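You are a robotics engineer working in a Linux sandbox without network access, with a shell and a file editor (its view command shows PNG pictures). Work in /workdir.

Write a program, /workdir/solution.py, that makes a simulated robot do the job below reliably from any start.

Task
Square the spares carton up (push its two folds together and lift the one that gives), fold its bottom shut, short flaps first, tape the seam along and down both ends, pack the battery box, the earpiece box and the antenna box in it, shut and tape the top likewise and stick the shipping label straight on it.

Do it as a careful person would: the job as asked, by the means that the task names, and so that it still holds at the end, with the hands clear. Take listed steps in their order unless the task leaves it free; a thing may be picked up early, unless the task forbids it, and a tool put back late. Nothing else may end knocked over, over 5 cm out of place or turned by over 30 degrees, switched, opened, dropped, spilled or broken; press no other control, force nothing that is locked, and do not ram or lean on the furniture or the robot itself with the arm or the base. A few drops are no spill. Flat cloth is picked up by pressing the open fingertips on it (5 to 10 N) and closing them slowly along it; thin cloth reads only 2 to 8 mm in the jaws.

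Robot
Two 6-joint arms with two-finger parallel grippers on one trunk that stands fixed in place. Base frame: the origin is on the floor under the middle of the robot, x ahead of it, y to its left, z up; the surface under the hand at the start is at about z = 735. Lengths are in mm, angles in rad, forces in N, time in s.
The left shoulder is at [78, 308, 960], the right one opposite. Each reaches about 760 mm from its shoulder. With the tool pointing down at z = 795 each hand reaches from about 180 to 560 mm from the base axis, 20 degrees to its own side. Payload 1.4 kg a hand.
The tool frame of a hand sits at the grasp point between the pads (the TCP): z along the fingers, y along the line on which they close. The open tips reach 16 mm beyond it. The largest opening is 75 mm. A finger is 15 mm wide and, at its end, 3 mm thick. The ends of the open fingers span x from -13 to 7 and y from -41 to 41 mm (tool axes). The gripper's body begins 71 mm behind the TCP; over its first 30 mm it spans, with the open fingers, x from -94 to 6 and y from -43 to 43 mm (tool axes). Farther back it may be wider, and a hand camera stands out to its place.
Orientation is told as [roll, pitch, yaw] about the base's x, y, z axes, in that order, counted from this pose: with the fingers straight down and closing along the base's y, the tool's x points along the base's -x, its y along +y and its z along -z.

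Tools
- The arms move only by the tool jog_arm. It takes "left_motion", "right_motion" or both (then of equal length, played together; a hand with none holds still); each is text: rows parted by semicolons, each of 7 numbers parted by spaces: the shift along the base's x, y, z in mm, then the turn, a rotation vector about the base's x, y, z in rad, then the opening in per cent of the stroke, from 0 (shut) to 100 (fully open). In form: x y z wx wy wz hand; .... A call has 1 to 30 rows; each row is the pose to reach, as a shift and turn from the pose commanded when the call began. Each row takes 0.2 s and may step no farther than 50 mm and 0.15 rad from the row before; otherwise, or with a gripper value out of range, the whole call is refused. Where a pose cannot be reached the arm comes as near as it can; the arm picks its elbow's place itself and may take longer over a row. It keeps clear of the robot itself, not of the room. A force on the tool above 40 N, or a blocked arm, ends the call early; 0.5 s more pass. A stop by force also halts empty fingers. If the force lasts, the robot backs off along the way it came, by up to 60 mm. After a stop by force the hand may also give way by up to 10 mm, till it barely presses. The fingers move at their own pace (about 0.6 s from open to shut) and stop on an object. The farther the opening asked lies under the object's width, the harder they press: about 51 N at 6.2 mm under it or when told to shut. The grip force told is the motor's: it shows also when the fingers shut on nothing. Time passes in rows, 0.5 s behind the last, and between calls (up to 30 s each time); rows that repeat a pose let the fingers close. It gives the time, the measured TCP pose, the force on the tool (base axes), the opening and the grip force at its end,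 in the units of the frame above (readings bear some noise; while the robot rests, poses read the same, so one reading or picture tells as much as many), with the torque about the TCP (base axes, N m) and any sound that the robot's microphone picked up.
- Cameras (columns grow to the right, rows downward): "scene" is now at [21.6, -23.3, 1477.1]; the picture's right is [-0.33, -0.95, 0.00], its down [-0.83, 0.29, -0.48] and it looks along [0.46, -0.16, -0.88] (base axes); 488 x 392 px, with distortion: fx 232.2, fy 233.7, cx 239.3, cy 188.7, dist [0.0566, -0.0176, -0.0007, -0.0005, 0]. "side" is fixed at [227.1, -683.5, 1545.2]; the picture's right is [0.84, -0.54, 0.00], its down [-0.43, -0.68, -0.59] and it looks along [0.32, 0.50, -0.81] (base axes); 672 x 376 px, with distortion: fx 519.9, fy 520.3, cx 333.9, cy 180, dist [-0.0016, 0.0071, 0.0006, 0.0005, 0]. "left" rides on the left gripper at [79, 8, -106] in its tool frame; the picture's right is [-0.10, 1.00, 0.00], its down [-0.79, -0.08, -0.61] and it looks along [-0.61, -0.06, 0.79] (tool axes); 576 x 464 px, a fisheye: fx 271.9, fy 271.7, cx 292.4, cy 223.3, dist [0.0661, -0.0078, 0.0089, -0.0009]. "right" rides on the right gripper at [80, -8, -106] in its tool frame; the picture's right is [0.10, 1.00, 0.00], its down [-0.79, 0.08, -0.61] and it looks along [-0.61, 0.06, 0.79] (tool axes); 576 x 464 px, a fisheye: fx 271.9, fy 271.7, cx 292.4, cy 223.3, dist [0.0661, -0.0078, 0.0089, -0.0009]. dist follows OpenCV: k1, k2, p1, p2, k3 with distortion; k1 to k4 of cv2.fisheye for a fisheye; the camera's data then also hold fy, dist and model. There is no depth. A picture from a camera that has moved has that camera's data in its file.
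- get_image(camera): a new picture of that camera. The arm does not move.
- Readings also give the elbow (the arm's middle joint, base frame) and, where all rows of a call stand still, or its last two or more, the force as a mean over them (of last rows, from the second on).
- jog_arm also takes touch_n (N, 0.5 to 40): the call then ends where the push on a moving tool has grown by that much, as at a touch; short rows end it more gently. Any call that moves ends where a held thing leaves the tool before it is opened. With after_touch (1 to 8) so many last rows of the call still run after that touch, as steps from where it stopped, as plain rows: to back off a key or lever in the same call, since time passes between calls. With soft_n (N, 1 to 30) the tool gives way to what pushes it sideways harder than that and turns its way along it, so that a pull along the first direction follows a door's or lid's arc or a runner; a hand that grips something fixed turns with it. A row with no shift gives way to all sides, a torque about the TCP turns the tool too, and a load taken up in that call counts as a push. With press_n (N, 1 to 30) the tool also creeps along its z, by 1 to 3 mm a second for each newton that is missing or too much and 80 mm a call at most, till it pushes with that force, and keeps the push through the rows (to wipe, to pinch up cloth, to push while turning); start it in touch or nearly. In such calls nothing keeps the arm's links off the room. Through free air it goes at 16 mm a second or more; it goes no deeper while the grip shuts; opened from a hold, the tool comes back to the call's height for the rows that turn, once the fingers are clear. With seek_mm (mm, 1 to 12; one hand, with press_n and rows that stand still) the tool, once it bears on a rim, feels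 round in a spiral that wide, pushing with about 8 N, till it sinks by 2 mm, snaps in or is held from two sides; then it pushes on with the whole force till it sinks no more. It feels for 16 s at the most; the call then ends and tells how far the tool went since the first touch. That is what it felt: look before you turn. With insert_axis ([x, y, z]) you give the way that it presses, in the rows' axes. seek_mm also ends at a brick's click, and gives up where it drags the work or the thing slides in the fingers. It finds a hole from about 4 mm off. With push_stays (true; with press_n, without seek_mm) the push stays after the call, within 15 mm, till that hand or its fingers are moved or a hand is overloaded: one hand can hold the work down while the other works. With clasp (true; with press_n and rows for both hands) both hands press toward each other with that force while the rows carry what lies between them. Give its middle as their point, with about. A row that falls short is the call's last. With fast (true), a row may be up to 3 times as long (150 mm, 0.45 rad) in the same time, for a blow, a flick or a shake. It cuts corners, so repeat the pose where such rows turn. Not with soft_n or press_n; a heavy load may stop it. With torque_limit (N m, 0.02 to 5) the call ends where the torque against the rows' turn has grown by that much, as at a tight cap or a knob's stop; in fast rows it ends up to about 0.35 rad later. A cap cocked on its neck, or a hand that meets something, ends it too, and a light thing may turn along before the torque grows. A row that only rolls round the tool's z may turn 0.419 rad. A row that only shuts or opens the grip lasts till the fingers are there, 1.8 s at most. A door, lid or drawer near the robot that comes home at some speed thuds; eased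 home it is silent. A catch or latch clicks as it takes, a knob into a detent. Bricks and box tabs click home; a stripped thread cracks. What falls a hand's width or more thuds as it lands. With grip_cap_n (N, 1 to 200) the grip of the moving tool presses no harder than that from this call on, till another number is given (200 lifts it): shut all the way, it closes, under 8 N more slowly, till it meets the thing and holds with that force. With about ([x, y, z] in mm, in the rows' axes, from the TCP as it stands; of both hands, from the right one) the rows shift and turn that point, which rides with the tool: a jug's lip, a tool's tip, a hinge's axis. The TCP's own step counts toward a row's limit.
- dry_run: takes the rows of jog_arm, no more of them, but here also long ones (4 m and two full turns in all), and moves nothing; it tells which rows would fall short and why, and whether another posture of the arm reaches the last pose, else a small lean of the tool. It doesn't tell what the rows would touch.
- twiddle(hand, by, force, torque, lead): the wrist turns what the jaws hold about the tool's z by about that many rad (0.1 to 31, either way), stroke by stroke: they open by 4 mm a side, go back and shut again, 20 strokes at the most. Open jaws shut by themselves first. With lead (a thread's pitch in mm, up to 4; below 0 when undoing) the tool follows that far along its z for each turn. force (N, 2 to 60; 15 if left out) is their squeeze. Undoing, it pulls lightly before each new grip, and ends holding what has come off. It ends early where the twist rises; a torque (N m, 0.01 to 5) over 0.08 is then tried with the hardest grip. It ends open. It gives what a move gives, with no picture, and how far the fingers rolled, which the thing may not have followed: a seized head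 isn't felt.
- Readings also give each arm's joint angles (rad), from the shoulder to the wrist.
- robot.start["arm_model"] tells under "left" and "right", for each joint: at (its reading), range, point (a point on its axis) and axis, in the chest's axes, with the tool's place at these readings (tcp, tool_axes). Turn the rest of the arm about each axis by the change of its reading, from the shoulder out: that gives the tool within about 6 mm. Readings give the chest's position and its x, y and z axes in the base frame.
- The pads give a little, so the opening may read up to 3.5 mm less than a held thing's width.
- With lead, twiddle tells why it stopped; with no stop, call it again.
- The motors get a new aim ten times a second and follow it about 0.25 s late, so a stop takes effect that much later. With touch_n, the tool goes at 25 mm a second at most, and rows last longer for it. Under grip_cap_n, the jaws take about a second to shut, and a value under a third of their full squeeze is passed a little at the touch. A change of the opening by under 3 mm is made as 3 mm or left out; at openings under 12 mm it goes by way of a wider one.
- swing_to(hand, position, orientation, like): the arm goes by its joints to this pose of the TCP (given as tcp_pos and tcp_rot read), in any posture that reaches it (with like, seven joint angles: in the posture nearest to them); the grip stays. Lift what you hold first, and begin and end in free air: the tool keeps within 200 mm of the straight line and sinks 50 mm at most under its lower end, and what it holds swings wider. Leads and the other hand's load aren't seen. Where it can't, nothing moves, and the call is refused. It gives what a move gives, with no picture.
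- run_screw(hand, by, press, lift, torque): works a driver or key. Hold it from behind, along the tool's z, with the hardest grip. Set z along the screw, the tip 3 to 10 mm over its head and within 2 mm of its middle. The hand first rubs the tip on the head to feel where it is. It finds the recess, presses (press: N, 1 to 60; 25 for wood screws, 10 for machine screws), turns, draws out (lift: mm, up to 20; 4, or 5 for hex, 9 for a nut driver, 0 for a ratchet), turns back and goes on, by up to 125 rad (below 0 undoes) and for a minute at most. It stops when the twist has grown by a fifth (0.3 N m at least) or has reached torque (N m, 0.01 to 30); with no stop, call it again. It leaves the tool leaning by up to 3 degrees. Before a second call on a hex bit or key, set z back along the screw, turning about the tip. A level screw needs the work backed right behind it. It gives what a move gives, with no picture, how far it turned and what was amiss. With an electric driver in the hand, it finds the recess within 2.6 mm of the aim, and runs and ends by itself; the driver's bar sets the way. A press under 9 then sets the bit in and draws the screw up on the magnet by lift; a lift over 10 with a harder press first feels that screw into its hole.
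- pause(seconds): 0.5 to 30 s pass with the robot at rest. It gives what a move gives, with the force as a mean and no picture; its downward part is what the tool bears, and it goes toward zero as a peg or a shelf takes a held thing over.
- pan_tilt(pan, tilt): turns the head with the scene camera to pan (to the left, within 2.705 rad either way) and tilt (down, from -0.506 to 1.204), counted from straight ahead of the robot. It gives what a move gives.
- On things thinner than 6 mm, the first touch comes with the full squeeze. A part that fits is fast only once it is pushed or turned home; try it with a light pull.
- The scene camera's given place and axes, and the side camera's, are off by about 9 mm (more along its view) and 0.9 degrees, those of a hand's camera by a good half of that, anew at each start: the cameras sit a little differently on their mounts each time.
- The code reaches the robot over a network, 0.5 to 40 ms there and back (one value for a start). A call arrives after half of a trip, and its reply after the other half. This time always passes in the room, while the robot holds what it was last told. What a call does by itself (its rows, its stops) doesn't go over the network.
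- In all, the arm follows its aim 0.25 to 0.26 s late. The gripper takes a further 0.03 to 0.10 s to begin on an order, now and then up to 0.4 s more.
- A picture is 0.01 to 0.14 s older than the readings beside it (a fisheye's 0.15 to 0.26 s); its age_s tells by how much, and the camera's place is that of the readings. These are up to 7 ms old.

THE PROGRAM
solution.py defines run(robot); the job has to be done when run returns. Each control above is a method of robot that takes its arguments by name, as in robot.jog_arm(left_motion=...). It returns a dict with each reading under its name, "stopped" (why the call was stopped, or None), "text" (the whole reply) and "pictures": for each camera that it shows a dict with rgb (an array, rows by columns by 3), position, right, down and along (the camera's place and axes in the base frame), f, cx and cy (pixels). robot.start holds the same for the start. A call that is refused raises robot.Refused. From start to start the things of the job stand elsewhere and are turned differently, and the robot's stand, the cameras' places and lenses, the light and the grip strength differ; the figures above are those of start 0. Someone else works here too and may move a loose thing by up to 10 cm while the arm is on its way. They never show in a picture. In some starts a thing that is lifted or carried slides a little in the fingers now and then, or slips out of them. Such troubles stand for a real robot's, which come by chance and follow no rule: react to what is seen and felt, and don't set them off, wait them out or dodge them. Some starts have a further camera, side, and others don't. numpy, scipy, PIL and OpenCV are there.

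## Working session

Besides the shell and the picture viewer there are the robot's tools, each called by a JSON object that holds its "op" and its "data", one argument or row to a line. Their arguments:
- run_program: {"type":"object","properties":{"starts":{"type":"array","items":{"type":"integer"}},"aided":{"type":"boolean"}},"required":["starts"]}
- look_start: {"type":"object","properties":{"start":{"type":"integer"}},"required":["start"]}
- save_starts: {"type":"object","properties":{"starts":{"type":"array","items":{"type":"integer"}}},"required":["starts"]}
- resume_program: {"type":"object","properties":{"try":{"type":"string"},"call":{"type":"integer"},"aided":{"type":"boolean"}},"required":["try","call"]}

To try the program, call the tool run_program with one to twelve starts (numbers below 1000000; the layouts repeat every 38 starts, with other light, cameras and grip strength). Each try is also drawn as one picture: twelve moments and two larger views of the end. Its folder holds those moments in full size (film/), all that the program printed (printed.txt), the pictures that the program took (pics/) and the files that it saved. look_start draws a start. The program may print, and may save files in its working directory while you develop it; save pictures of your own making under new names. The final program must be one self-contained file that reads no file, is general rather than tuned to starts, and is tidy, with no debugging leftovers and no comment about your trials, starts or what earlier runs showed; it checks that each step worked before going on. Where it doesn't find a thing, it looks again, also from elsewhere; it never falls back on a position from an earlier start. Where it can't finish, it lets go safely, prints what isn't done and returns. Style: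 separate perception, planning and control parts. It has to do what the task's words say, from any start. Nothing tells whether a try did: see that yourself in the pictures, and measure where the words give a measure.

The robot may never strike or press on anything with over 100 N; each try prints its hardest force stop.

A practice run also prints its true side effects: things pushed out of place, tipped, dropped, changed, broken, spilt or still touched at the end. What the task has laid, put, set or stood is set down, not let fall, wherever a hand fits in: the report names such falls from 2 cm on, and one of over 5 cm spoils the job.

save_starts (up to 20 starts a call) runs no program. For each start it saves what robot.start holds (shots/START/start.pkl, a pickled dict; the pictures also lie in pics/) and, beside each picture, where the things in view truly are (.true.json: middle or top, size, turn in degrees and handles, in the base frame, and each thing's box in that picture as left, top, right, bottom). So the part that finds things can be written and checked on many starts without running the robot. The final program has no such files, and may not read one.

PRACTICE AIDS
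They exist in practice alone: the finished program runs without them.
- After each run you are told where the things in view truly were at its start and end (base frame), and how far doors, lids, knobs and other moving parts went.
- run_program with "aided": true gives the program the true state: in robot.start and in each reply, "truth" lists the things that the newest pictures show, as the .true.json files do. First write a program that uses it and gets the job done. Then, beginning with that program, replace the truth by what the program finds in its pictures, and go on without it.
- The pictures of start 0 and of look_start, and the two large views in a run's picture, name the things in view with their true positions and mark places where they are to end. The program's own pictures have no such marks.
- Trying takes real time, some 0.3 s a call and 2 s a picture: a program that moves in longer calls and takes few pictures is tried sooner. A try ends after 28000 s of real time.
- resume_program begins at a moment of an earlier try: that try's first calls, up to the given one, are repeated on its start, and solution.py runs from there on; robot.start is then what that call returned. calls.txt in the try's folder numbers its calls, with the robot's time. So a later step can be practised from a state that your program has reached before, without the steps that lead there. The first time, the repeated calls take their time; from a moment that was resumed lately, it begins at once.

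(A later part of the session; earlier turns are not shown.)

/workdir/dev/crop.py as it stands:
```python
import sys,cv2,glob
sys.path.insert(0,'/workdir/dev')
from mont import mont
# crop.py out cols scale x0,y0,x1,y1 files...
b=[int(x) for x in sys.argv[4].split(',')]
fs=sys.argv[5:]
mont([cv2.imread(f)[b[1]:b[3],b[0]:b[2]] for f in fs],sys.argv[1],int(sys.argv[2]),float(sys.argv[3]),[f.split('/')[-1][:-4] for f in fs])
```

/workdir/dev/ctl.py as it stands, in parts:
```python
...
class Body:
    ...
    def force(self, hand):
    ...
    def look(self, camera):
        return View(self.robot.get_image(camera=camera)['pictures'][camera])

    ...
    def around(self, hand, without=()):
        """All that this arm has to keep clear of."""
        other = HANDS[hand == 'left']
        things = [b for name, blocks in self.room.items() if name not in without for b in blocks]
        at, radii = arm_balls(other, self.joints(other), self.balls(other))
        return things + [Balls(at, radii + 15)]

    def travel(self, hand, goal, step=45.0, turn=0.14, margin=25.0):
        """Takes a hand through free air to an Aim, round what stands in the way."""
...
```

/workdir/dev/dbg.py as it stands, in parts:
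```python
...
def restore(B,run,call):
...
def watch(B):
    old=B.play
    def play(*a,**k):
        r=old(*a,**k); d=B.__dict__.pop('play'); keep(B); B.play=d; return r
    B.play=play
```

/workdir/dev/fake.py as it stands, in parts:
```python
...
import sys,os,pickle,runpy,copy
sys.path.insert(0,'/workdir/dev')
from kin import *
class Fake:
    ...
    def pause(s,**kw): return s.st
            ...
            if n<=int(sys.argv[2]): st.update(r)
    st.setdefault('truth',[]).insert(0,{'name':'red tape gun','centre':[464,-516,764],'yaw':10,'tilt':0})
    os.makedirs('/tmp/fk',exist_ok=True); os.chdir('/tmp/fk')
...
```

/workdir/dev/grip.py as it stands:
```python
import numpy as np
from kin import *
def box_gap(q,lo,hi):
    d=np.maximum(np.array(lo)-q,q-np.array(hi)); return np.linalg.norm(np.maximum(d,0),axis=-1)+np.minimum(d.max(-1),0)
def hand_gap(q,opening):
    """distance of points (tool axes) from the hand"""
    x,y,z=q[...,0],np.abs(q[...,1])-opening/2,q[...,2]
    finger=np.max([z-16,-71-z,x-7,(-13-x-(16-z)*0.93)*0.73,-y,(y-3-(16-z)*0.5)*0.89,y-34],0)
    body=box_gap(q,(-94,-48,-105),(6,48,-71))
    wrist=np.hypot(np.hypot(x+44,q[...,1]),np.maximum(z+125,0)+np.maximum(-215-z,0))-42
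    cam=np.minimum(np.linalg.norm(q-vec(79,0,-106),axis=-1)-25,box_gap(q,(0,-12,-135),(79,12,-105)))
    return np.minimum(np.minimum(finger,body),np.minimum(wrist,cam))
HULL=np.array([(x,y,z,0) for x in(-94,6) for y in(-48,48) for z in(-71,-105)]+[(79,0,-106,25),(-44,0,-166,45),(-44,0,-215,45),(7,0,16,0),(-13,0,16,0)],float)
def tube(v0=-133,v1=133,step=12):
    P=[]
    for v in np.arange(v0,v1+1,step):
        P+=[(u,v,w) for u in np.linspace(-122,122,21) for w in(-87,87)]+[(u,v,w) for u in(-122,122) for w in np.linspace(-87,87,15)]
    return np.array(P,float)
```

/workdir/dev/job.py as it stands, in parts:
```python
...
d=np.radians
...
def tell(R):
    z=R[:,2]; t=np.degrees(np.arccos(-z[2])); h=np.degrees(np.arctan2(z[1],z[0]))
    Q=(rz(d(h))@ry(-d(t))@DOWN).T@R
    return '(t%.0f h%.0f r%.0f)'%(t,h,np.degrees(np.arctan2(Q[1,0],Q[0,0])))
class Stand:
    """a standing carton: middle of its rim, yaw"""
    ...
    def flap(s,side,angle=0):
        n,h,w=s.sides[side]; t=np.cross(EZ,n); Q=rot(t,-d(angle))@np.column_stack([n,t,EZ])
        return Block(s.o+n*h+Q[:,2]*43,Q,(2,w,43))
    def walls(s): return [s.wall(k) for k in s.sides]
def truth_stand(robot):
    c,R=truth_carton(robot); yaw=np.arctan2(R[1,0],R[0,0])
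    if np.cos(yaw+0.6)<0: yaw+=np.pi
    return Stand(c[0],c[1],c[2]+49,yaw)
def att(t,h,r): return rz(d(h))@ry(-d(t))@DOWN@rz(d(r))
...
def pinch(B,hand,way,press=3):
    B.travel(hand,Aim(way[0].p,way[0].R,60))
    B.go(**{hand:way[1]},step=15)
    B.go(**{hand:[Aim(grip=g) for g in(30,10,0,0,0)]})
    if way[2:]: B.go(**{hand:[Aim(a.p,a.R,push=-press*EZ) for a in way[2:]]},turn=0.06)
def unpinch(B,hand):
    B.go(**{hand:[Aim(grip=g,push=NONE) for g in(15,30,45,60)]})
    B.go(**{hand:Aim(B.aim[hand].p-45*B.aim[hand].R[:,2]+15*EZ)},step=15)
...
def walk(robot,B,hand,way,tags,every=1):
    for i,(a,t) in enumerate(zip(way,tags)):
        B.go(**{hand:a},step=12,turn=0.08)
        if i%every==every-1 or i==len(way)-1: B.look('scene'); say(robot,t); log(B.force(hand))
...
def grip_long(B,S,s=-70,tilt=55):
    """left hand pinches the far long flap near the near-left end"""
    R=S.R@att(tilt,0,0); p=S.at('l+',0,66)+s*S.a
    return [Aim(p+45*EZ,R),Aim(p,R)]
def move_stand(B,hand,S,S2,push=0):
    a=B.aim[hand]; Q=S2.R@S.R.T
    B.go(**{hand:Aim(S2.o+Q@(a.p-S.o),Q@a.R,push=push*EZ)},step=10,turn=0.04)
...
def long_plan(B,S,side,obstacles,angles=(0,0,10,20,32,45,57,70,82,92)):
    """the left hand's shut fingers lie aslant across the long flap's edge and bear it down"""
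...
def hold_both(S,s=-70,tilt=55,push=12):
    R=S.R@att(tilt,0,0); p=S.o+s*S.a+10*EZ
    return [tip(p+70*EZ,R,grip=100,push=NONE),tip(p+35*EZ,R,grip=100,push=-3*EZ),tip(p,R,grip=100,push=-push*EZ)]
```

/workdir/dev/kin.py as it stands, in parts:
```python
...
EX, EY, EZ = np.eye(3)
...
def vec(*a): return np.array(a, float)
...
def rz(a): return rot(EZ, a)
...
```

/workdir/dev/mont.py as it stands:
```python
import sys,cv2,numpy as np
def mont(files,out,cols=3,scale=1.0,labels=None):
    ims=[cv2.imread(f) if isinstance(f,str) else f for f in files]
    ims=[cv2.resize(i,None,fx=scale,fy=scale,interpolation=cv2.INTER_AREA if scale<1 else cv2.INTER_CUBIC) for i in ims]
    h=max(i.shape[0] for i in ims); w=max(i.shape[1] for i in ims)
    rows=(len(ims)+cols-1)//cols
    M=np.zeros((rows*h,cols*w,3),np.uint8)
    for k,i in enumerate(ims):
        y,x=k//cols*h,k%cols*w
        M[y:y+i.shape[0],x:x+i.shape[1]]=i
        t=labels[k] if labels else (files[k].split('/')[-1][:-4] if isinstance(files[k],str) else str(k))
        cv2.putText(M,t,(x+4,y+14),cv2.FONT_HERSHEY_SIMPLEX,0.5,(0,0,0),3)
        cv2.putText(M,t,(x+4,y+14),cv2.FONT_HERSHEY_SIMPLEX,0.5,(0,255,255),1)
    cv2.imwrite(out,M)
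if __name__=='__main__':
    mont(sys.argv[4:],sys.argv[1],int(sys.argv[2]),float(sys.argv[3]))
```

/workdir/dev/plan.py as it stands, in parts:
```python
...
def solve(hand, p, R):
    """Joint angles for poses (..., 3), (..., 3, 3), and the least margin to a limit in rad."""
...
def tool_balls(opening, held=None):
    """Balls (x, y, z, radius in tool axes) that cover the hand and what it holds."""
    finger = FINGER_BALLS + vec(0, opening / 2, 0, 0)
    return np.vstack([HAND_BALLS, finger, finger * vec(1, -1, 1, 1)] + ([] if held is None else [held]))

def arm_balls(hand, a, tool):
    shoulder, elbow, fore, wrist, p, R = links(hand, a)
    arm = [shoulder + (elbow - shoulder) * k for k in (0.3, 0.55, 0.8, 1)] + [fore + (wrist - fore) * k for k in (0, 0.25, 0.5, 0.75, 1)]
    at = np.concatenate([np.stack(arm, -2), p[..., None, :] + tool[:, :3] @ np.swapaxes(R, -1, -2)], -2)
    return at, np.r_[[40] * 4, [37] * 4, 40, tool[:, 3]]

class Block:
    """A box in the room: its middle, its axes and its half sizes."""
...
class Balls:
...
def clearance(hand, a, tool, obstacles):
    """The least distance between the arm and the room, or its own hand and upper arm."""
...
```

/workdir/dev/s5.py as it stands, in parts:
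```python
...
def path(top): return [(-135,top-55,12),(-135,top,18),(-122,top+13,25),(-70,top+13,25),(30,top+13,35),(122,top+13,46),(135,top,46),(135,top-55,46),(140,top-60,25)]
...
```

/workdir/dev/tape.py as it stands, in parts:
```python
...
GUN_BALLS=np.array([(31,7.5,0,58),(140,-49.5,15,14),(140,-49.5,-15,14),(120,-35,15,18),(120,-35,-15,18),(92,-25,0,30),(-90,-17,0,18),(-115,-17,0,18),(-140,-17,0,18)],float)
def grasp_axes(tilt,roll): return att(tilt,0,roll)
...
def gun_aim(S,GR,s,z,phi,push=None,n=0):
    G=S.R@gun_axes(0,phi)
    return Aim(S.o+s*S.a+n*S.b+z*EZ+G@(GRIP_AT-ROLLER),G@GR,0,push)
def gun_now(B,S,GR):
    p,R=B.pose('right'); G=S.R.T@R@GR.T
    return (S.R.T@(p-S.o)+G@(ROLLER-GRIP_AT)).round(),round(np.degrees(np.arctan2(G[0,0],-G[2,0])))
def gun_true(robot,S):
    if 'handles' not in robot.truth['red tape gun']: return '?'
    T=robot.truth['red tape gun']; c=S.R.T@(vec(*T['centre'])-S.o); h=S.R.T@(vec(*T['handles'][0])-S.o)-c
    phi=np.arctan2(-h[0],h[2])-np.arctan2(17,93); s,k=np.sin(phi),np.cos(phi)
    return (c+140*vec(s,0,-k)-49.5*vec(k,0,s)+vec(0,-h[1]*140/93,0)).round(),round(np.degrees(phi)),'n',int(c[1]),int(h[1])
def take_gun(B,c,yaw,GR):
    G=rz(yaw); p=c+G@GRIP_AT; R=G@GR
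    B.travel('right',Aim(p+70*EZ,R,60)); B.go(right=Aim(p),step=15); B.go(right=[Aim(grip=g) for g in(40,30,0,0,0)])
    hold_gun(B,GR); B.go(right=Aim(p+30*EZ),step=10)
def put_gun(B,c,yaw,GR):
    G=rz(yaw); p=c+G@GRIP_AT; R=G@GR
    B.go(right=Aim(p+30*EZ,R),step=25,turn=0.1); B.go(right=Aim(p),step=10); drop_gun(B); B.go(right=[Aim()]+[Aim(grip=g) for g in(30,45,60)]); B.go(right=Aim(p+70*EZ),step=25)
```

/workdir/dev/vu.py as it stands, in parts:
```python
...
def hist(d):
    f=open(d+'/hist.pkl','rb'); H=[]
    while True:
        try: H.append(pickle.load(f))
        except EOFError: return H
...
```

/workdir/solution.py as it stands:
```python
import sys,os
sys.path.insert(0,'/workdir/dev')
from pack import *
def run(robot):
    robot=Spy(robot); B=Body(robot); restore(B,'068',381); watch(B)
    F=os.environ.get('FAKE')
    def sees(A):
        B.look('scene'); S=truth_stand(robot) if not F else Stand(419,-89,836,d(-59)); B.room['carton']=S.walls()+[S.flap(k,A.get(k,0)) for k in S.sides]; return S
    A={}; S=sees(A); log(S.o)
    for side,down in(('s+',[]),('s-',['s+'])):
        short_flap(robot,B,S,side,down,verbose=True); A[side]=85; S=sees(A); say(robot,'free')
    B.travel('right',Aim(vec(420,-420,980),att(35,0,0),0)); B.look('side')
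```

```bash
cd /workdir; cat dev/s8.py dev/s9.py; tail -n +3 runs/050*/solution.py; tail -2 runs/069*/calls.txt
```

```text
from vik import *
from grip import *
np.set_printoptions(precision=2,suppress=True,linewidth=220)
d=np.radians
def pose(s,t,roll,f,yaw,a,x,y):
    z=np.cos(d(t))*EY-np.sin(d(t))*EX
    R=frame(z,roll*np.cross(EZ,z)); F=rx(d(f))
    p=vec(s,-48,87)+F@vec(0,-68,0)
    C=rz(d(yaw))@rx(-d(a)); c=vec(x,y,735+133*np.sin(d(a))+89*np.cos(d(a)))
    return c+C@p,C@F@R
for hand,s,t,roll in(('right',0,-20,-1),('right',-20,-30,-1),('right',0,-10,-1),('left',-35,-40,1),('left',-20,-30,1)):
  print(hand,s,t,np.array([vik(hand,*pose(s,t,roll,f,-90,0,450,-90))[1] for f in(0,-10,-20,-30,-40)]), np.degrees(vik(hand,*pose(s,t,roll,-20,-90,0,450,-90))[0]).round(), pose(s,t,roll,-20,-90,0,450,-90)[1][:,[0,2]].T.ravel())
from job import *
for yaw in(-35,-55,-90):
 for rim in(920,838):
  S=Stand(460,-135,rim,d(yaw)); table=Block((700, 0, 700), np.eye(3), (500, 1200, 35))
  for sides,others in((('s-','s+'),('l-','l+')),(('l+','l-'),())):
    way=[(-45,120),(-30,50),(35,50),(55,6)]+([(40,-38)] if others else [])
    ways={h:[np.array([S.at(k,*w,along) for w in way]) for along in(-40,0,40)] for h,k in zip(HANDS,sides)}
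    got,sc=best_pair('right',ways,{h:tool_balls(0) for h in HANDS},[table]+[S.flap(k) for k in others])
    print(yaw,rim,sides,'%.2f'%sc,*[tell(got[h][1])+' %.0f'%((got[h][0][0]-S.o)@np.cross(EZ,S.sides[k][0])) for h,k in zip(HANDS,sides)])
from tape import *
def run(robot):
    robot=Spy(robot); B=Body(robot); restore(B,'049',235); watch(B)
    A={'s+':90,'s-':90,'l+':90,'l-':90}; S=Stand(488,-98,920,d(-41)); GR=grasp_axes(18,180)
    def at(*w,**k):
        B.go(right=gun_aim(S,GR,*w,**k),step=8,turn=0.05); B.look('scene')
        log('   ',w,gun_now(B,S,GR),gun_true(robot,S),S.R.T@B.force('right')); say(robot,'')
    P=lambda s,z:s*S.a+z*EZ
    R=att(78,-90,0); T=S.o-45*S.a+68*S.b+10*EZ
    B.go(left=[tip(T+40*EZ+30*S.b,R),tip(T,R),tip(T,R,push=-18*EZ)],step=25); B.look('scene'); say(robot,'hold2'); log(B.force('left'))
    at(-115,24,40,push=P(-1,-7)); at(-135,22,41,push=P(-1,-5));B.look('side'); at(-150,15,42,push=P(0,-3)); at(-155,0,43,push=P(3,-1)); at(-155,-20,44,push=P(6,-1)); at(-155,-45,44,push=P(6,-1)); B.look('side')
427 599.5 s jog_arm
428 599.6 s get_image
```

```bash
cd /workdir; cat > dev/s10.py <<'E'
from tape import *
ST=[(175,-48,12),(139,-48,14),(139,0,18),(125,12,18),(105,26,28),(50,24,35),(-30,24,38),(-85,24,42),(-135,22,41),(-155,-8,43),(-155,-50,44),(-155,-50,33),(-180,50,35)]
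table=Block((700,0,700),np.eye(3),(500,1200,35))
def evaluate(S,gt=18):
    GR=grasp_axes(gt,180); loc=lambda p:(p-GRIP_AT)@GR
    tool=tool_balls(22,np.c_[loc(GUN_BALLS[:,:3]),GUN_BALLS[:,3]])
    A=[gun_aim(S,GR,*w) for w in ST]; P=np.array([a.p for a in A]); R=np.array([a.R for a in A])
    a,m=solve('right',P,R); r=m.min()/.4
    if r<0: return r,0,0,''
    r=min(r,clearance('right',a,tool,[]).min()/30)
    at,rad=arm_balls('right',a,tool)
    out=[];tx=''
    for idx,c,w in((range(0,6),[(s,0,S.R@att(t,h,0)) for s in(-75,-60) for t in(50,55,62,70) for h in(-15,0,15)],75),(range(7,13),[(s,n,att(t,h,0)) for s in(-45,-20,10,40) for n in(66,) for t in(60,70,78) for h in range(-120,-30,10)],0)):
        T=np.array([S.o+s*S.a+n*S.b+4*EZ for s,n,_ in c]); Q=np.array([q for _,_,q in c]); al,ml=solve('left',T-16*Q[...,2],Q)
        bl,rl=arm_balls('left',al,tool_balls(w)); rl=rl+np.r_[[45]*9,[25]*2,[8]*(len(rl)-11)]
        G=Balls(at[list(idx)].reshape(-1,3),np.tile(rad,len(idx)))
        lid=Block(S.o-60*EZ,S.R,(124,89,60))
        hb,hr=arm_balls('left',al,HAND_BALLS)
        sc=np.min([ml/.4,(G.gap(bl)-rl).min(-1)/30+.5,clearance('left',al,tool_balls(w),[table])/30,(lid.gap(hb)-hr).min(-1)/20+.5],0); i=sc.argmax(); out.append(sc[i]); tx+=' %d%s'%(c[i][0],tell(c[i][2]))
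    return r,*out,tx
if __name__=='__main__':
  for rim in(920,836):
    for yaw in(-30,-38,-46,-54,-62):
        print(rim,yaw,end=': ')
        best=(-9,)
        for x in(410,440,470,500):
            for y in(-80,-120,-160,-200):
                e=evaluate(Stand(x,y,rim,d(yaw))); print('%4.1f'%min(e[:3]),end='')
                if min(e[:3])>best[0]: best=(min(e[:3]),x,y,np.round(e[:3],1),e[3])
            print(' |',end='')
        print(*best[1:])
E
cd dev; python3 s10.py
```

```text
920 -30: -1.1-0.7 0.0 0.5 |-0.9 0.1 0.9 0.8 |-0.0 0.8 1.0 0.8 | 0.8 0.8 0.6 0.3 |470 -160 [1.  2.4 1.9]  -75(t62 h-45 r-0) 10(t70 h-80 r-0)
920 -38: -1.8-1.5-0.5 0.4 |-0.8-0.8-0.0 1.0 | 0.2 0.2 0.6 1.1 | 1.2 1.2 1.3 1.1 |500 -160 [1.3 2.4 1.5]  -75(t62 h-53 r-0) -45(t78 h-80 r-0)
920 -46: -1.4-1.4-1.4-0.5 |-0.4-0.4-0.4-0.0 | 0.3 0.6 0.6 0.8 | 0.2 0.7 1.1 1.3 |500 -200 [1.5 2.4 1.3]  -75(t62 h-61 r0) -45(t78 h-90 r0)
920 -54: -0.3-0.7-0.7-0.7 |-0.6 0.1 0.3 0.3 |-0.6-0.3 0.1 0.6 |-1.0-0.6-0.1 0.5 |470 -200 [1.3 2.4 0.6]  -75(t62 h-69 r-0) -45(t78 h-100 r0)
920 -62: -1.2-0.8-0.4-0.1 |-1.4-1.1-0.7-0.3 |-1.4-1.2-1.0-0.5 |-1.9-1.6-1.2-0.8 |410 -200 [ 0.2  2.4 -0.1]  -75(t62 h-77 r-0) -45(t78 h-110 r0)
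836 -30: -1.1-0.7-0.0-0.0 |-0.9 0.0 0.0 0.0 |-0.0 0.6 0.4 0.1 | 1.0 0.8 0.5 0.2 |500 -80 [1.  2.2 1.5]  -75(t62 h-15 r-0) 40(t70 h-80 r-0)
836 -38: -1.8-1.5-0.5-0.0 |-0.8-0.8-0.0 0.1 | 0.2 0.2 0.6 0.5 | 1.1 1.2 0.9 0.6 |500 -120 [1.2 2.4 1.2]  -75(t62 h-53 r-0) -20(t70 h-90 r0)
836 -46: -1.4-1.4-1.4-0.5 |-0.4-0.4-0.4-0.0 | 0.2 0.6 0.6 0.8 | 0.2 0.7 1.1 1.0 |500 -160 [1.4 2.4 1.1]  -75(t62 h-61 r0) -45(t78 h-90 r0)
836 -54: -0.5-0.7-0.7-0.7 |-0.7-0.1 0.3 0.3 |-0.8-0.1 0.4 0.9 |-0.9-0.2 0.2 0.5 |470 -200 [1.3 2.4 0.9]  -75(t62 h-69 r-0) -45(t78 h-100 r0)
836 -62: -1.3-1.0-0.3 0.2 |-1.5-1.1-0.7-0.1 |-1.6-1.3-0.8-0.4 |-1.7-1.2-1.0-0.7 |410 -200 [0.2 2.4 0.3]  -75(t62 h-77 r-0) -45(t78 h-110 r0)
```

```bash
cd /workdir; cat > dev/top.py <<'E'
from pack import *
FAKE=os.environ.get('FAKE')
def sees(robot,B,A,guess):
    B.look('scene'); S=truth_stand(robot) if not FAKE else guess; B.room['carton']=S.walls()+[S.flap(k,A.get(k,0)) for k in S.sides]; return S
def long_flaps(robot,B,S,A):
    for side,o in(('l+','l-'),('l-','l+')):
        H=(S.o[2]-TABLE-10)/2; lid=Block(S.o-(H+10)*EZ,S.R,(124,89,H))
        W,tags=long_plan(B,S,side,B.around('left',['carton'])+([S.flap(o,0)] if side=='l+' else [])+[lid])
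        if side=='l-':
            for w,t in zip(W,tags): w.push=w.push-EZ*np.interp(t,(45,60),(0,8))
        B.travel('left',W[0]); walk(robot,B,'left',W[1:],tags[1:],2)
        robot.pause(seconds=4)
        n=S.sides[side][0]; a=B.aim['left']
        B.go(left=[Aim(push=NONE),Aim(a.p+45*EZ+5*n),Aim(a.p+95*EZ+15*n,W[-3].R)],step=25)
        A[side]=54; S=sees(robot,B,A,S); say(robot,'free')
    return S
def tape_run(robot,B,S,GR,hold2,verbose=True):
    def at(*w,**k):
        B.go(right=gun_aim(S,GR,*w,**k),step=8,turn=0.05)
        if verbose and not FAKE: B.look('scene'); log('   ',w,gun_now(B,S,GR),gun_true(robot,S),S.R.T@B.force('right'),B.state.get('heard')); say(robot,'')
    P=lambda s,z:s*S.a+z*EZ
    B.travel('right',gun_aim(S,GR,175,-48,12)); at(160,-48,14)
    at(139,-48,14,push=P(-7,0)); at(139,-25,14,push=P(-7,0)); at(139,0,18,push=P(-7,0)); at(125,12,18,push=P(-6,.5))
    at(105,26,28,push=P(-2.5,-4)); at(90,24,32,push=P(-2,-7)); at(50,24,35,push=P(-2,-7))
    B.go(left=Aim(B.aim['left'].p-20*S.a,push=NONE)); B.go(left=Aim(B.aim['left'].p+25*EZ-60*S.a+30*S.b))
    s,R=hold2; T=S.o+s*S.a+66*S.b+10*EZ
    B.travel('left',tip(T+60*EZ+90*S.b-40*S.a,R,grip=0))
    at(-30,24,38,push=P(-1.5,-8)); at(-85,24,42,push=P(-1.5,-8))
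    B.go(left=[tip(T+40*EZ+30*S.b,R),tip(T,R),tip(T,R,push=-18*EZ)],step=25)
    at(-115,24,40,push=P(-1,-7)); at(-135,22,41,push=P(-1,-5)); at(-150,15,42,push=P(0,-3)); at(-155,-8,43,push=P(0,-2)); at(-155,-12,43,push=P(6,-2)); at(-155,-50,44,push=P(6.5,-1.5))
    for phi in(40,37,34,31,28):
        at(-155,-50,phi,push=P(6.5,-1.5))
        if 'snap' in str(B.state.get('heard')): break
    at(-155,-50,phi,push=NONE); at(-180,-40,35,push=NONE); at(-180,50,35,push=NONE)
    B.go(left=Aim(push=NONE)); B.go(left=Aim(B.aim['left'].p+30*EZ+40*S.b))
E
cat > solution.py <<'E'
import sys,os
sys.path.insert(0,'/workdir/dev')
from top import *
def run(robot):
    robot=Spy(robot); B=Body(robot); restore(B,'069',428); watch(B)
    A={'s+':85,'s-':85}; S=sees(robot,B,A,Stand(419,-89,836,d(-59))); G=Stand(490,-145,836,d(-41))
    pinch(B,'left',grip_long(B,S)); move_stand(B,'left',S,G,1.0); unpinch(B,'left'); S=sees(robot,B,A,G); say(robot,'turned')
    S=long_flaps(robot,B,S,A)
    W=hold_both(S,tilt=60,push=21); B.travel('left',W[0]); walk(robot,B,'left',W[1:],(1,2))
    A={k:90 for k in A}; S=sees(robot,B,A,S); B.look('side')
    GR=grasp_axes(18,180); c2=vec(444,-484,764); y2=d(43); B.room.pop('red tape gun',0)
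    take_gun(B,c2,y2,GR); B.go(right=Aim(B.aim['right'].p+60*EZ))
    tape_run(robot,B,S,GR,(-30,att(72,-88,0)))
    B.travel('left',Aim(vec(330,330,950),att(20,0,0)))
    B.room['carton']=[Block(S.o-50*EZ,S.R,(124,89,55))]
    G=rz(y2); B.travel('right',Aim(c2+G@GRIP_AT+80*EZ,G@GR)); put_gun(B,c2,y2,GR)
    B.look('scene'); B.look('side')
E
python3 dev/fake.py 069 428 2>&1 | tail -5; grep -v '^#' /tmp/fk/log.txt | grep -v '^   ' | grep -v '^\[' | tail -20
```

```text
fake ok
restore err 0.0
long l+ [-85.  78.  40.  40.   0.] 0.72 (t78 h-1 r0) (t40 h-41 r-0)
long l- [-85.  70.  40.  50.   0.] 0.72 (t70 h-91 r0) (t40 h-41 r-0)
```

{"op": "resume_program", "data": {
  "try": "069_start14",
  "call": 428,
  "aided": true
}}

```text
start 14: the program ran to its end; ended at 735 s after 115 calls; force stops 0; side effects: none; picture: runs/070_start14/film.png
truly, at the start (base frame, mm): spares carton middle [450.0, -95.0, 737.0], turned -90.0 degrees; battery box middle [361.0, 78.0, 749.0], turned -26.0 degrees; spares carton inside top [405.0, -95.0, 823.0], turned -90.0 degrees; earpiece box middle [301.0, 179.0, 751.0], turned 46.0 degrees; antenna box middle [401.0, 253.0, 748.0], turned -83.0 degrees; shipping label middle [600.0, 150.0, 810.0], turned -90.0 degrees; spares carton front bottom flap middle [356.0, -95.0, 737.0], turned to 0.0 degrees (shut 90.0, open 0.0); spares carton left bottom flap middle [360.0, -60.0, 744.0], turned to 0.0 degrees (shut 90.0, open 0.0); spares carton back bottom flap middle [356.0, -265.0, 747.0], turned to 0.0 degrees (shut 90.0, open 0.0); spares carton left wall middle [450.0, -60.0, 744.0], turned to 2.0 degrees (shut 90.0, open 0.0); spares carton right bottom flap middle [360.0, -300.0, 740.0], turned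 to -0.0 degrees (shut 90.0, open 0.0); spares carton back wall middle [450.0, -265.0, 747.0], turned to 178.0 degrees (shut 90.0, open 0.0); spares carton right wall middle [450.0, -300.0, 740.0], turned to 2.0 degrees (shut 90.0, open 0.0); label feeder middle [626.0, 150.0, 772.0], turned -90.0 degrees; spares carton left top flap middle [540.0, -60.0, 744.0], turned to 0.0 degrees (shut 90.0, open 0.0); spares carton front top flap middle [544.0, -95.0, 737.0], turned to 0.0 degrees (shut 90.0, open 0.0)
truly, at the end (base frame, mm): spares carton middle [544.0, -87.0, 787.0], turned -44.0 degrees; shipping label middle [600.0, 150.0, 810.0], turned -90.0 degrees; red tape gun middle [439.0, -478.0, 764.0], turned 45.0 degrees; spares carton back wall middle [425.0, -214.0, 787.0], turned to 90.4 degrees (shut 90.0, open 0.0); spares carton right wall middle [572.0, -235.0, 787.0], turned to 89.6 degrees (shut 90.0, open 0.0); spares carton right top flap middle [541.0, -205.0, 834.0], turned to 90.0 degrees (shut 90.0, open 0.0); spares carton back top flap middle [455.0, -182.0, 838.0], turned to 90.2 degrees (shut 90.0, open 0.0); label feeder middle [626.0, 150.0, 772.0], turned -90.0 degrees; spares carton front top flap middle [514.0, -118.0, 838.0], turned to 90.3 degrees (shut 90.0, open 0.0); spares carton left top flap middle [428.0, -96.0, 834.0], turned to 90.0 degrees (shut 90.0, open 0.0); spares carton left wall middle [396.0, -66.0, 787.0], turned to 89.6 degrees (shut 90.0, open 0.0)
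truly, parts that move: spares carton front bottom flap turns from 90 (shut) to 0 (open) degrees: 0 at the start, 0 to 90.1 on the way, 90 at the end; spares carton left bottom flap turns from 90 (shut) to 0 (open) degrees: 0 at the start, 0 to 89.9 on the way, 89.7 at the end; spares carton back bottom flap turns from 90 (shut) to 0 (open) degrees: 0 at the start, 0 to 0 on the way, 0 at the end; spares carton left wall turns from 90 (shut) to 0 (open) degrees: 2 at the start, 2 to 90.4 on the way, 89.6 at the end; spares carton right bottom flap turns from 90 (shut) to 0 (open) degrees: -0 at the start, -0 to 89.9 on the way, 89.7 at the end; spares carton back wall turns from 90 (shut) to 0 (open) degrees: 178 at the start, 89.6 to 178 on the way, 90.4 at the end; spares carton right wall turns from 90 (shut) to 0 (open) degrees: 2 at the start, 2 to 90.4 on the way, 89.6 at the end; spares carton left top flap turns from 90 (shut) to 0 (open) degrees: 0 at the start, -4.8 to 147.2 on the way, 90 at the end
```

```bash
cd /workdir; grep -v " pic " runs/070*/log.txt | sed "s/array(//g" | grep -v "^#" | sed 's/ tip .* bot .* top/ top/' | paste -sd' ' | sed 's/   */ /g; s/\] \([0-9]* o\)/]\n\1/g; s/ (\(-\?[0-9]*, -\?[0-9]*, [0-9]*\))/\n(\1)/g'| cut -c1-230; ls runs/070*/pics/*side.png;  python3 dev/mont.py v/a.png 2 1 $(ls runs/070*/pics/*side.png | tail -2)
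```

```text
restore err 0.19999999999998863 turned o [ 482 -146 787] yaw -43 top 88.9 82.8 1.0 -0.2 long l+ [-85. 70. 40. 40. 0.] 0.72 (t70 h-3 r-0) (t40 h-43 r-0) 10 o [ 482 -146 787] yaw -43 top 88.9 82.7 8.2 -0.2 [ 2.5 -3.1 -12.3]
32 o [ 482 -146 787] yaw -43 top 88.9 82.9 16.9 -0.2 [ 0.4 -4.3 -12.7]
57 o [ 484 -151 787] yaw -44 top 88.9 84.0 28.2 -0.2 [ 2. -5.5 -13.9]
82 o [ 484 -151 787] yaw -44 top 88.9 88.7 73.1 -0.2 [-1.3 -1.7 -6.8]
92 o [ 484 -151 787] yaw -44 top 89.3 89.1 80.7 -0.2 [-1.2 -1.2 -6.5] free o [ 484 -151 787] yaw -44 top 88.9 86.6 45.7 -0.2 long l- [-85. 66. 40. 50. 0.5] 0.72 (t66 h-94 r0) (t40 h-69 r-0) 10 o [ 484 -151 787] yaw -44 top 88.9 86
32 o [ 484 -151 787] yaw -44 top 88.9 86.6 45.7 37.2 [ 1. -1.9 -10.9]
57 o [ 484 -150 787] yaw -44 top 90.1 90.0 46.3 90.3 [-0.2 1.8 -9.3]
82 o [ 484 -150 787] yaw -44 top 90.1 90.0 44.2 90.3 [ 0.5 -0.4 -13.3]
92 o [ 484 -150 787] yaw -44 top 90.1 90.0 44.2 90.3 [ 1.5 -1.4 -15.7] free o [ 485 -151 787] yaw -44 top 88.9 87.8 44.2 52.8 1 o [ 485 -151 787] yaw -44 top 88.9 87.9 54.2 54.3 [ 1.1 -1.1 -3.5]
2 o [ 485 -151 787] yaw -44 top 90.1 90.0 89.8 90.3 [ 1.8 -1.7 -21.9]
(160, -48, 14) ([168., 8., -39.]), 16) ([170., -2., -45.]), 15, 'n', 4, 4) [-0.2 -0.9 -0.3] None o [ 485 -151 787] yaw -44 top 90.1 90.0 90.3 90.3
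(139, -48, 14) ([126., 6., -46.]), 12) ([136., -2., -49.]), 13, 'n', 3, 3) [-5.6 -1.1 -0.4] rip o [ 484 -150 787] yaw -44 top 90.1 90.0 90.3 90.3
(139, -25, 14) ([127., 6., -27.]), 12) ([136., -4., -31.]), 13, 'n', 3, 4) [-6.2 -1.9 1. ] snap, rip o [ 484 -150 787] yaw -44 top 90.1 90.0 90.3 90.3
(139, 0, 18) ([128., 9., 2.]), 16) ([136., -2., -1.]), 18, 'n', 4, 4) [-5.9 -1.3 -0.1] rip o [ 484 -150 787] yaw -44 top 90.1 90.0 90.3 90.3
(125, 12, 18) ([66., 19., 21.]), 11) ([70., 18., 17.]), 11, 'n', 16, 0) [-1.1 -0.5 -3.2] rip o [ 484 -150 787] yaw -44 top 90.1 90.0 90.3 90.3
(105, 26, 28) ([70., 12., 21.]), 23) ([73., 5., 18.]), 24, 'n', 8, 2) [ 0.4 -0.6 -5.1] rip o [ 484 -150 787] yaw -44 top 90.1 90.0 90.3 90.3
(90, 24, 32) ([66., 9., 19.]), 28) ([71., 2., 18.]), 30, 'n', 6, 3) [ 0.1 -0.3 -7.6] None o [ 484 -150 787] yaw -44 top 90.1 90.0 90.3 90.3
(50, 24, 35) ([37., 5., 19.]), 33) ([43., -5., 17.]), 34, 'n', 3, 5) [-1.2 -0.7 -6.5] rip o [ 484 -150 787] yaw -44 top 90.1 90.0 90.3 90.3
(-30, 24, 38) ([-42., 2., 17.]), 36) ([-30., -7., 17.]), 39, 'n', 1, 5) [-0.7 -0.4 -7.2] rip, rip o [ 484 -150 787] yaw -44 top 90.1 90.0 90.3 90.3
(-85, 24, 42) ([-98., 1., 14.]), 40) ([-83., -6., 17.]), 44, 'n', 1, 5) [-0.2 0.3 -7.4] rip, rip o [ 484 -150 787] yaw -44 top 90.1 90.0 90.3 90.3
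(-115, 24, 40) ([-124., -2., 14.]), 39) ([-108., -8., 17.]), 43, 'n', 0, 4) [-0.7 -0.6 -5.2] None o [ 484 -150 787] yaw -44 top 90.1 90.0 90.3 90.3
(-135, 22, 41) ([-153., -7., -1.]), 38) ([-137., -12., 1.]), 43, 'n', -2, 6) [-0.1 -0.4 -1.7] None o [ 484 -150 787] yaw -44 top 90.1 90.0 90.3 90.3
(-150, 15, 42) ([-155., -5., 3.]), 41) ([-141., -13., 6.]), 45, 'n', -1, 7) [ 0.1 -0.2 -1.1] None o [ 484 -150 787] yaw -44 top 90.1 90.0 90.3 90.3
(-155, -8, 43) ([-160., 0., -11.]), 42) ([-144., -8., -7.]), 46, 'n', 0, 5) [ 0.8 0.6 -1.5] None o [ 484 -150 787] yaw -44 top 90.1 90.0 90.3 90.3
(-155, -12, 43) ([-145., -7., -11.]), 44) ([-137., -13., -8.]), 48, 'n', -1, 7) [ 5.8 0.9 -2. ] None o [ 484 -150 787] yaw -44 top 90.0 90.0 90.3 90.2
(-155, -50, 44) ([-145., -4., -47.]), 46) ([-137., -9., -43.]), 49, 'n', 1, 6) [ 5.3 -0.4 -1.2] snap, rip o [ 484 -150 787] yaw -44 top 90.0 90.0 90.3 90.2
(-155, -50, 40) ([-146., -2., -47.]), 42) ([-136., -10., -43.]), 46, 'n', 0, 6) [ 4.9 -1. -1.3] None o [ 484 -150 787] yaw -44 top 90.0 90.0 90.3 90.2
(-155, -50, 37) ([-145., -2., -46.]), 39) ([-136., -10., -45.]), 43, 'n', 0, 6) [ 5.1 -0.7 -1.1] snap o [ 484 -150 787] yaw -44 top 90.0 90.0 90.3 90.2
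(-155, -50, 37) ([-157., 6., -45.]), 37) ([-145., -5., -45.]), 40, 'n', 2, 4) [ 0.1 -0.1 -0.8] None o [ 484 -150 787] yaw -44 top 90.0 90.0 90.3 90.2
(-180, -40, 35) ([-180., 7., -34.]), 35) ([-165., -5., -33.]), 39, 'n', 3, 5) [-0.6 -1.1 -0. ] None o [ 484 -150 787] yaw -44 top 90.0 90.0 90.3 90.2
(-180, 50, 35) ([-181., 8., 56.]), 35) ([-167., -5., 57.]), 38, 'n', 3, 5) [-0.5 -1.2 -0.1] None o [ 484 -150 787] yaw -44 top 90.0 90.0 90.3 90.2
runs/070_start14/pics/499_side.png
runs/070_start14/pics/550_side.png
runs/070_start14/pics/614_side.png
```

View /workdir/v/a.png

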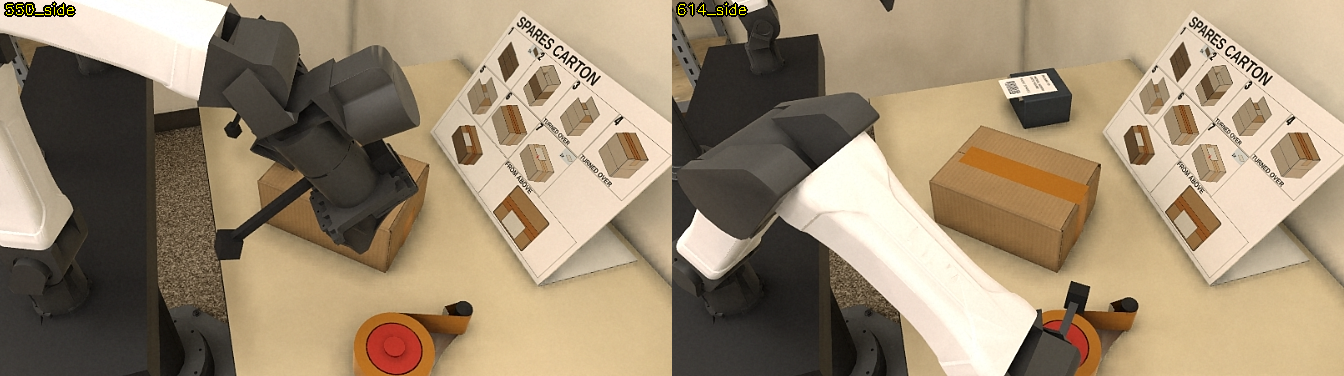

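```bash
cd /workdir; grep -h heard runs/04[5-9]*/log.txt runs/05[012]*/log.txt runs/070*/log.txt | sed 's/F\[.*w[0-9.]*//' | cut -c1-90 | paste -sd' ' | sed "s/{'heard': //g; s/  */ /g"; python3 dev/crop.py v/a.png 2 3 240,110,440,290 runs/070*/pics/614_side.png runs/052*/pics/*side.png; ls runs/070*/pics | tail -4; grep -n "" runs/070*/calls.txt | tail -2
```

```text
#217 t331 R [ 562 -154 1105] 'rip'} #211 t326 R [ 580 -174 1089] 'rip'} #213 t328 R [ 571 -163 1114] 'rip'} #215 t329 R [ 548 -134 1144] 'rip'} #222 t333 R [ 512 -107 1138] 'rip'} #226 t336 R [ 462 -64 1124] 'rip'} #228 t338 R [ 441 -47 1122] 'rip'} #233 t344 R [ 396 -8 1116] 'rip, rip'} #235 t346 R [ 344 36 1108] 'rip'} #240 t351 R [ 328 47 1103] 'rip'} #238 t350 R [ 328 49 1110] 'rip'} #248 t356 R [ 295 74 1070] 'rip'} #252 t358 R [ 293 76 1033] 'rip'} #258 t361 R [ 314 58 1052] 'snap'} #489 t678 R [ 574 -227 987] 'rip'} #491 t680 R [ 574 -226 1005] 'snap, rip'} #493 t681 R [ 566 -216 1034] 'rip'} #495 t682 R [ 539 -182 1054] 'rip'} #497 t684 R [ 509 -160 1048] 'rip'} #501 t688 R [ 460 -117 1036] 'rip'} #506 t696 R [ 395 -57 1028] 'rip, rip'} #508 t698 R [ 346 -10 1020] 'rip, rip'} #521 t708 R [300 33 948] 'snap, rip'} #525 t710 R [313 20 960] 'snap'}
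613_scene.json
613_scene.png
614_side.json
614_side.png
542:542 734.9 s get_image
543:543 734.9 s get_image
```

View /workdir/v/a.png

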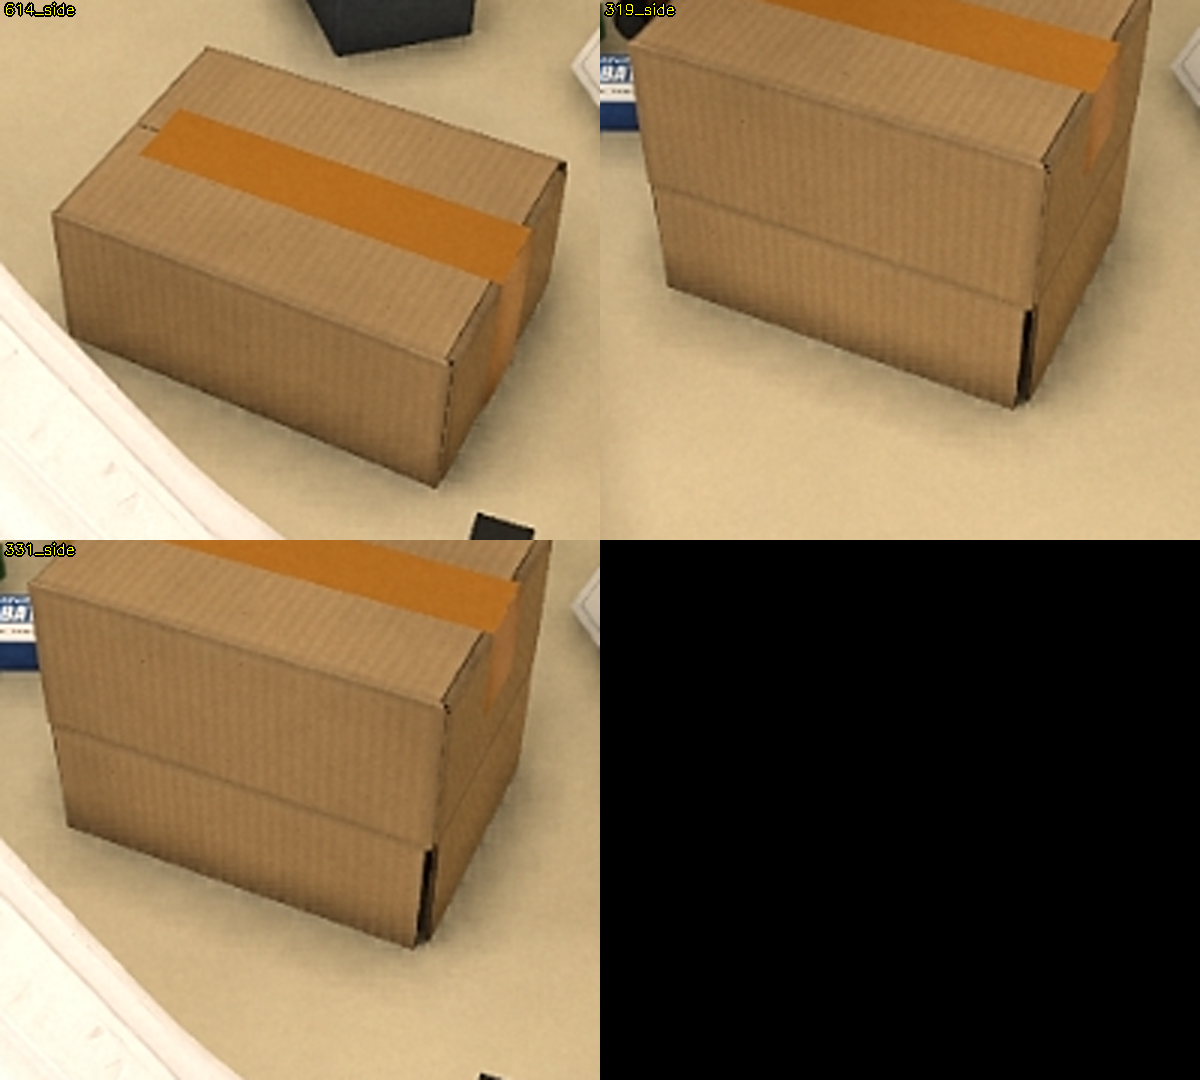

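```bash
cd /workdir; for r in 046 047 050 051; do echo == $r; grep -v " pic " runs/$r*/log.txt | sed "s/array(//g" | grep -v " o \[" | sed 's/^#\([0-9]*\) t[0-9]* *R.*w[0-9.]* */#\1/' | paste -sd' ' | sed 's/ #/\n#/g; s/  */ /g' | cut -c1-150 | grep "'n'"; done; python3 - <<'E'
import sys; sys.path.insert(0,'/workdir/dev')
from vu import *
H=hist('runs/070_start14')
for n,name,kw,r in H:
    if n in(491,521): print(r['text'][-300:])
E
```

```text
== 046
#207 (160, -48, 14) ([167., 8., -37.]), 16) ([170., -2., -50.]), 15, 'n', 2, 3) [-0.1 -0.5 -0.8]
#209 (139, -48, 14) ([118., 5., -47.]), 11) ([129., -0., -57.]), 12, 'n', 2, 2) [-5. -0.7 -0.8]
#211{'heard': 'rip'} (139, -25, 14) ([118., 5., -27.]), 11) ([129., -1., -38.]), 12, 'n', 3, 2) [-5.5 -1.4 0.3]
#213{'heard': 'rip'} (139, 0, 18) ([118., 8., -1.]), 15) ([131., 1., -12.]), 17, 'n', 4, 2) [-5.4 -1.2 0. ]
#216 (135, 16, 24) ([119., -0., 0.]), 21) ([130., -7., -9.]), 23, 'n', 1, 5) [-4.7 -1.6 -0.6]
#218 (123, 22, 30) ([121., -20., -8.]), 28) ([132., -27., -18.]), 29, 'n', -10, 11) [-3.8 -1. -1.8]
#220 (90, 20, 33) ([115., -35., -9.]), 34) ([130., -46., -15.]), 36, 'n', -21, 16) [-6.1 -1. -2.7]
#222 (50, 20, 35) ([ 81., -48., -8.]), 37) ([ 98., -58., -14.]), 40, 'n', -28, 19) [-5.7 0.9 -4.3]
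== 047
#215{'heard': 'rip'} (125, 12, 18) ([84., 20., 27.]), 14) ([88., 20., 16.]), 15, 'n', 14, -3) [-2.4 -0.7 -2.5]
#217 (122, 22, 22) ([64., 18., 28.]), 15) ([73., 16., 17.]), 16, 'n', 13, -1) [ 0. -0.5 -2.1]
#219 (115, 28, 24) ([68., 15., 28.]), 18) ([77., 11., 17.]), 19, 'n', 9, 0) [ 0.1 -0.9 -1.4]
#222{'heard': 'rip'} (105, 26, 28) ([72., 12., 27.]), 24) ([81., 6., 16.]), 25, 'n', 6, 0) [ 0.5 -0.1 -5.6]
#224 (90, 24, 32) ([68., 9., 24.]), 29) ([77., 5., 17.]), 31, 'n', 5, 0) [ 0.2 0.3 -8.2]
#226{'heard': 'rip'} (50, 24, 35) ([37., 7., 23.]), 33) ([49., 0., 16.]), 35, 'n', 3, 2) [-0.7 -0.1 -7.3]
== 050
#238{'heard': 'rip'} (-115, 24, 40) ([-120., 2., 19.]), 39) ([-101., -6., 17.]), 43, 'n', 1, 4) [-1.3 -1.1 -5.7]
#240 (-135, 22, 41) ([-149., 2., 13.]), 39) ([-132., -4., 9.]), 42, 'n', 1, 3) [ 0.4 0.4 -4.5]
#243 (-150, 15, 42) ([-155., -3., 4.]), 41) ([-138., -6., 2.]), 45, 'n', 0, 4) [ 0.3 -0.1 -1.3]
#245 (-155, 0, 43) ([-142., -1., 14.]), 45) ([-128., -7., 12.]), 49, 'n', 0, 4) [ 2.6 0.6 -2.9]
#247 (-155, -20, 44) ([-94., -28., 15.]), 54) ([-78., -35., 19.]), 58, 'n', -14, 13) [ 0.8 -0.1 -4.4]
#249 (-155, -45, 44) ([-86., -24., 12.]), 55) ([-72., -35., 17.]), 60, 'n', -13, 14) [ 1.3 0.3 -7.8]
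== 051
#244 (-155, -8, 43) ([-161., 1., -13.]), 42) ([-142., -5., -15.]), 46, 'n', 1, 4) [ 0.6 0.1 -1.3]
#246 (-155, -10, 43) ([-150., -4., -13.]), 43) ([-136., -8., -15.]), 47, 'n', 0, 4) [ 2.1 -0.6 -1.1]
#248{'heard': 'rip'} (-155, -12, 43) ([-148., -5., -12.]), 44) ([-136., -8., -16.]), 47, 'n', 0, 4) [ 5.4 0. -1.4]
#250 (-155, -30, 44) ([-148., -3., -27.]), 45) ([-134., -6., -28.]), 49, 'n', 0, 4) [ 6.2 0.5 -1.7]
#252{'heard': 'rip'} (-155, -50, 44) ([-148., -3., -47.]), 45) ([-134., -6., -48.]), 49, 'n', 0, 4) [ 6.2 0.4 -1.8]
#256 (-155, -50, 38) ([-147., -1., -48.]), 40) ([-135., -5., -53.]), 42, 'n', 0, 3) [ 5. -1.3 -1. ]
#258{'heard': 'snap'} (-155, -50, 33) ([-148., 0., -45.]), 35) ([-137., -4., -52.]), 38, 'n', 0, 2) [ 5.3 -0.7 -1.7]
#260 (-155, -50, 28) ([-141., 3., -42.]), 31) ([-130., -5., -49.]), 33, 'n', 0, 3) [ 4.5 -1.7 -1.1]
#262 (-155, -50, 23) ([-142., 7., -37.]), 26) ([-131., 2., -45.]), 28, 'n', 3, 1) [ 5.1 -0.4 -2.6]
, 0.0, 1.862, -0.171, 0.801, -0.529]
right_elbow: [158.1, -305.0, 1212.1]
right joints allow a turn about the tool's z of: [2.443, -1.571]
chest position: [-0.2, -0.1, 960.0]
chest axes: [[1.0, 0.0, 0.0001], [0.0, 1.0, 0.0001], [-0.0001, -0.0001, 1.0]]
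head pan, tilt: [0.056, 1.037]
heard: snap, rip
.12, 0.0, 2.52, -0.777, 2.244, -0.637]
right_elbow: [75.9, -250.9, 1221.9]
right joints allow a turn about the tool's z of: [2.793, -1.222]
chest position: [-0.4, 0.1, 960.0]
chest axes: [[1.0, 0.0, 0.0003], [0.0, 1.0, -0.0001], [-0.0003, 0.0001, 1.0]]
head pan, tilt: [0.056, 1.037]
heard: snap, rip
```

```bash
cd /workdir
grep -v " pic " runs/070*/log.txt | grep "^#" | sed -n '/^#48[3-9]/,/^#517/p' | cut -c1-60 | paste -sd' '; grep -v " pic " runs/070*/log.txt | grep "^#" | sed -n '/^#47[0-9]/,/^#485/p' | cut -c1-60 | paste -sd' '
```

```text
#483 t666   R [ 421 -533  794] F[-1  2 -4] w21.9   #484 t667   R [ 422 -531  856] F[ 1 -3 -6] w21.9   #485 t675   R [ 594 -322  994] F[-5  1 -5] w21.9   #486 t676   R [ 611 -263  995] F[-8  2 -5] w21.9   #487 t677   R [ 597 -248  993] F[ 9 -2 -5] w21.9   #489 t678   R [ 574 -227  987] F[ 4 -5 -4] w21.9  {'heard':  #491 t680   R [ 574 -226 1005] F[ 4 -4 -5] w21.9  {'heard':  #493 t681   R [ 566 -216 1034] F[ 4 -4 -4] w21.9  {'heard':  #495 t682   R [ 539 -182 1054] F[ 2  1 -2] w21.9  {'heard':  #497 t684   R [ 509 -160 1048] F[2 0 0] w21.9  {'heard': 'ri #499 t686   R [ 492 -146 1041] F[0 0 4] w21.9   #501 t688   R [ 460 -117 1036] F[2 0 2] w21.9  {'heard': 'ri #503 t689   L [411 -77 851] F[ 4 -4 -2] w75.0   #504 t690   L [388 -18 879] F[ 4 -2 -2] w75.0   #505 t692   L [541  26 912] F[-8  0  0] w0.0   #506 t696   R [ 395  -57 1028] F[2 1 3] w21.9  {'heard': 'ri #508 t698   R [ 346  -10 1020] F[-1 -3  1] w21.9  {'heard':  #510 t701   L [507 -64 842] F[-1  0 18] w0.0   #511 t702   R [ 329    3 1022] F[ 0 -2  0] w21.9   #513 t703   R [ 308   22 1007] F[-2 -4 -4] w21.9   #515 t704   R [ 301   30 1007] F[ 1 -1 -3] w21.9   #517 t706   R [297  36 991] F[ 1  0 -2] w21.9  
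#470 t651 pause {'seconds': 4}   #471 t653   L [ 402 -123  949] F[ 2 -3  0] w0.0   #473 t655   L [425 -93 920] F[-1  3 -1] w75.0   #474 t656   L [422 -91 886] F[1 0 5] w75.0   #476 t658   L [417 -84 841] F[ 1 -1 18] w75.0   #480 t662   R [ 417 -533  831] F[-1  0  0] w45.3   #481 t663   R [ 417 -533  764] F[-3  4  2] w45.3   #482 t665   R [ 419 -537  763] F[1 0 1] w21.9   #483 t666   R [ 421 -533  794] F[-1  2 -4] w21.9   #484 t667   R [ 422 -531  856] F[ 1 -3 -6] w21.9   #485 t675   R [ 594 -322  994] F[-5  1 -5] w21.9  
```

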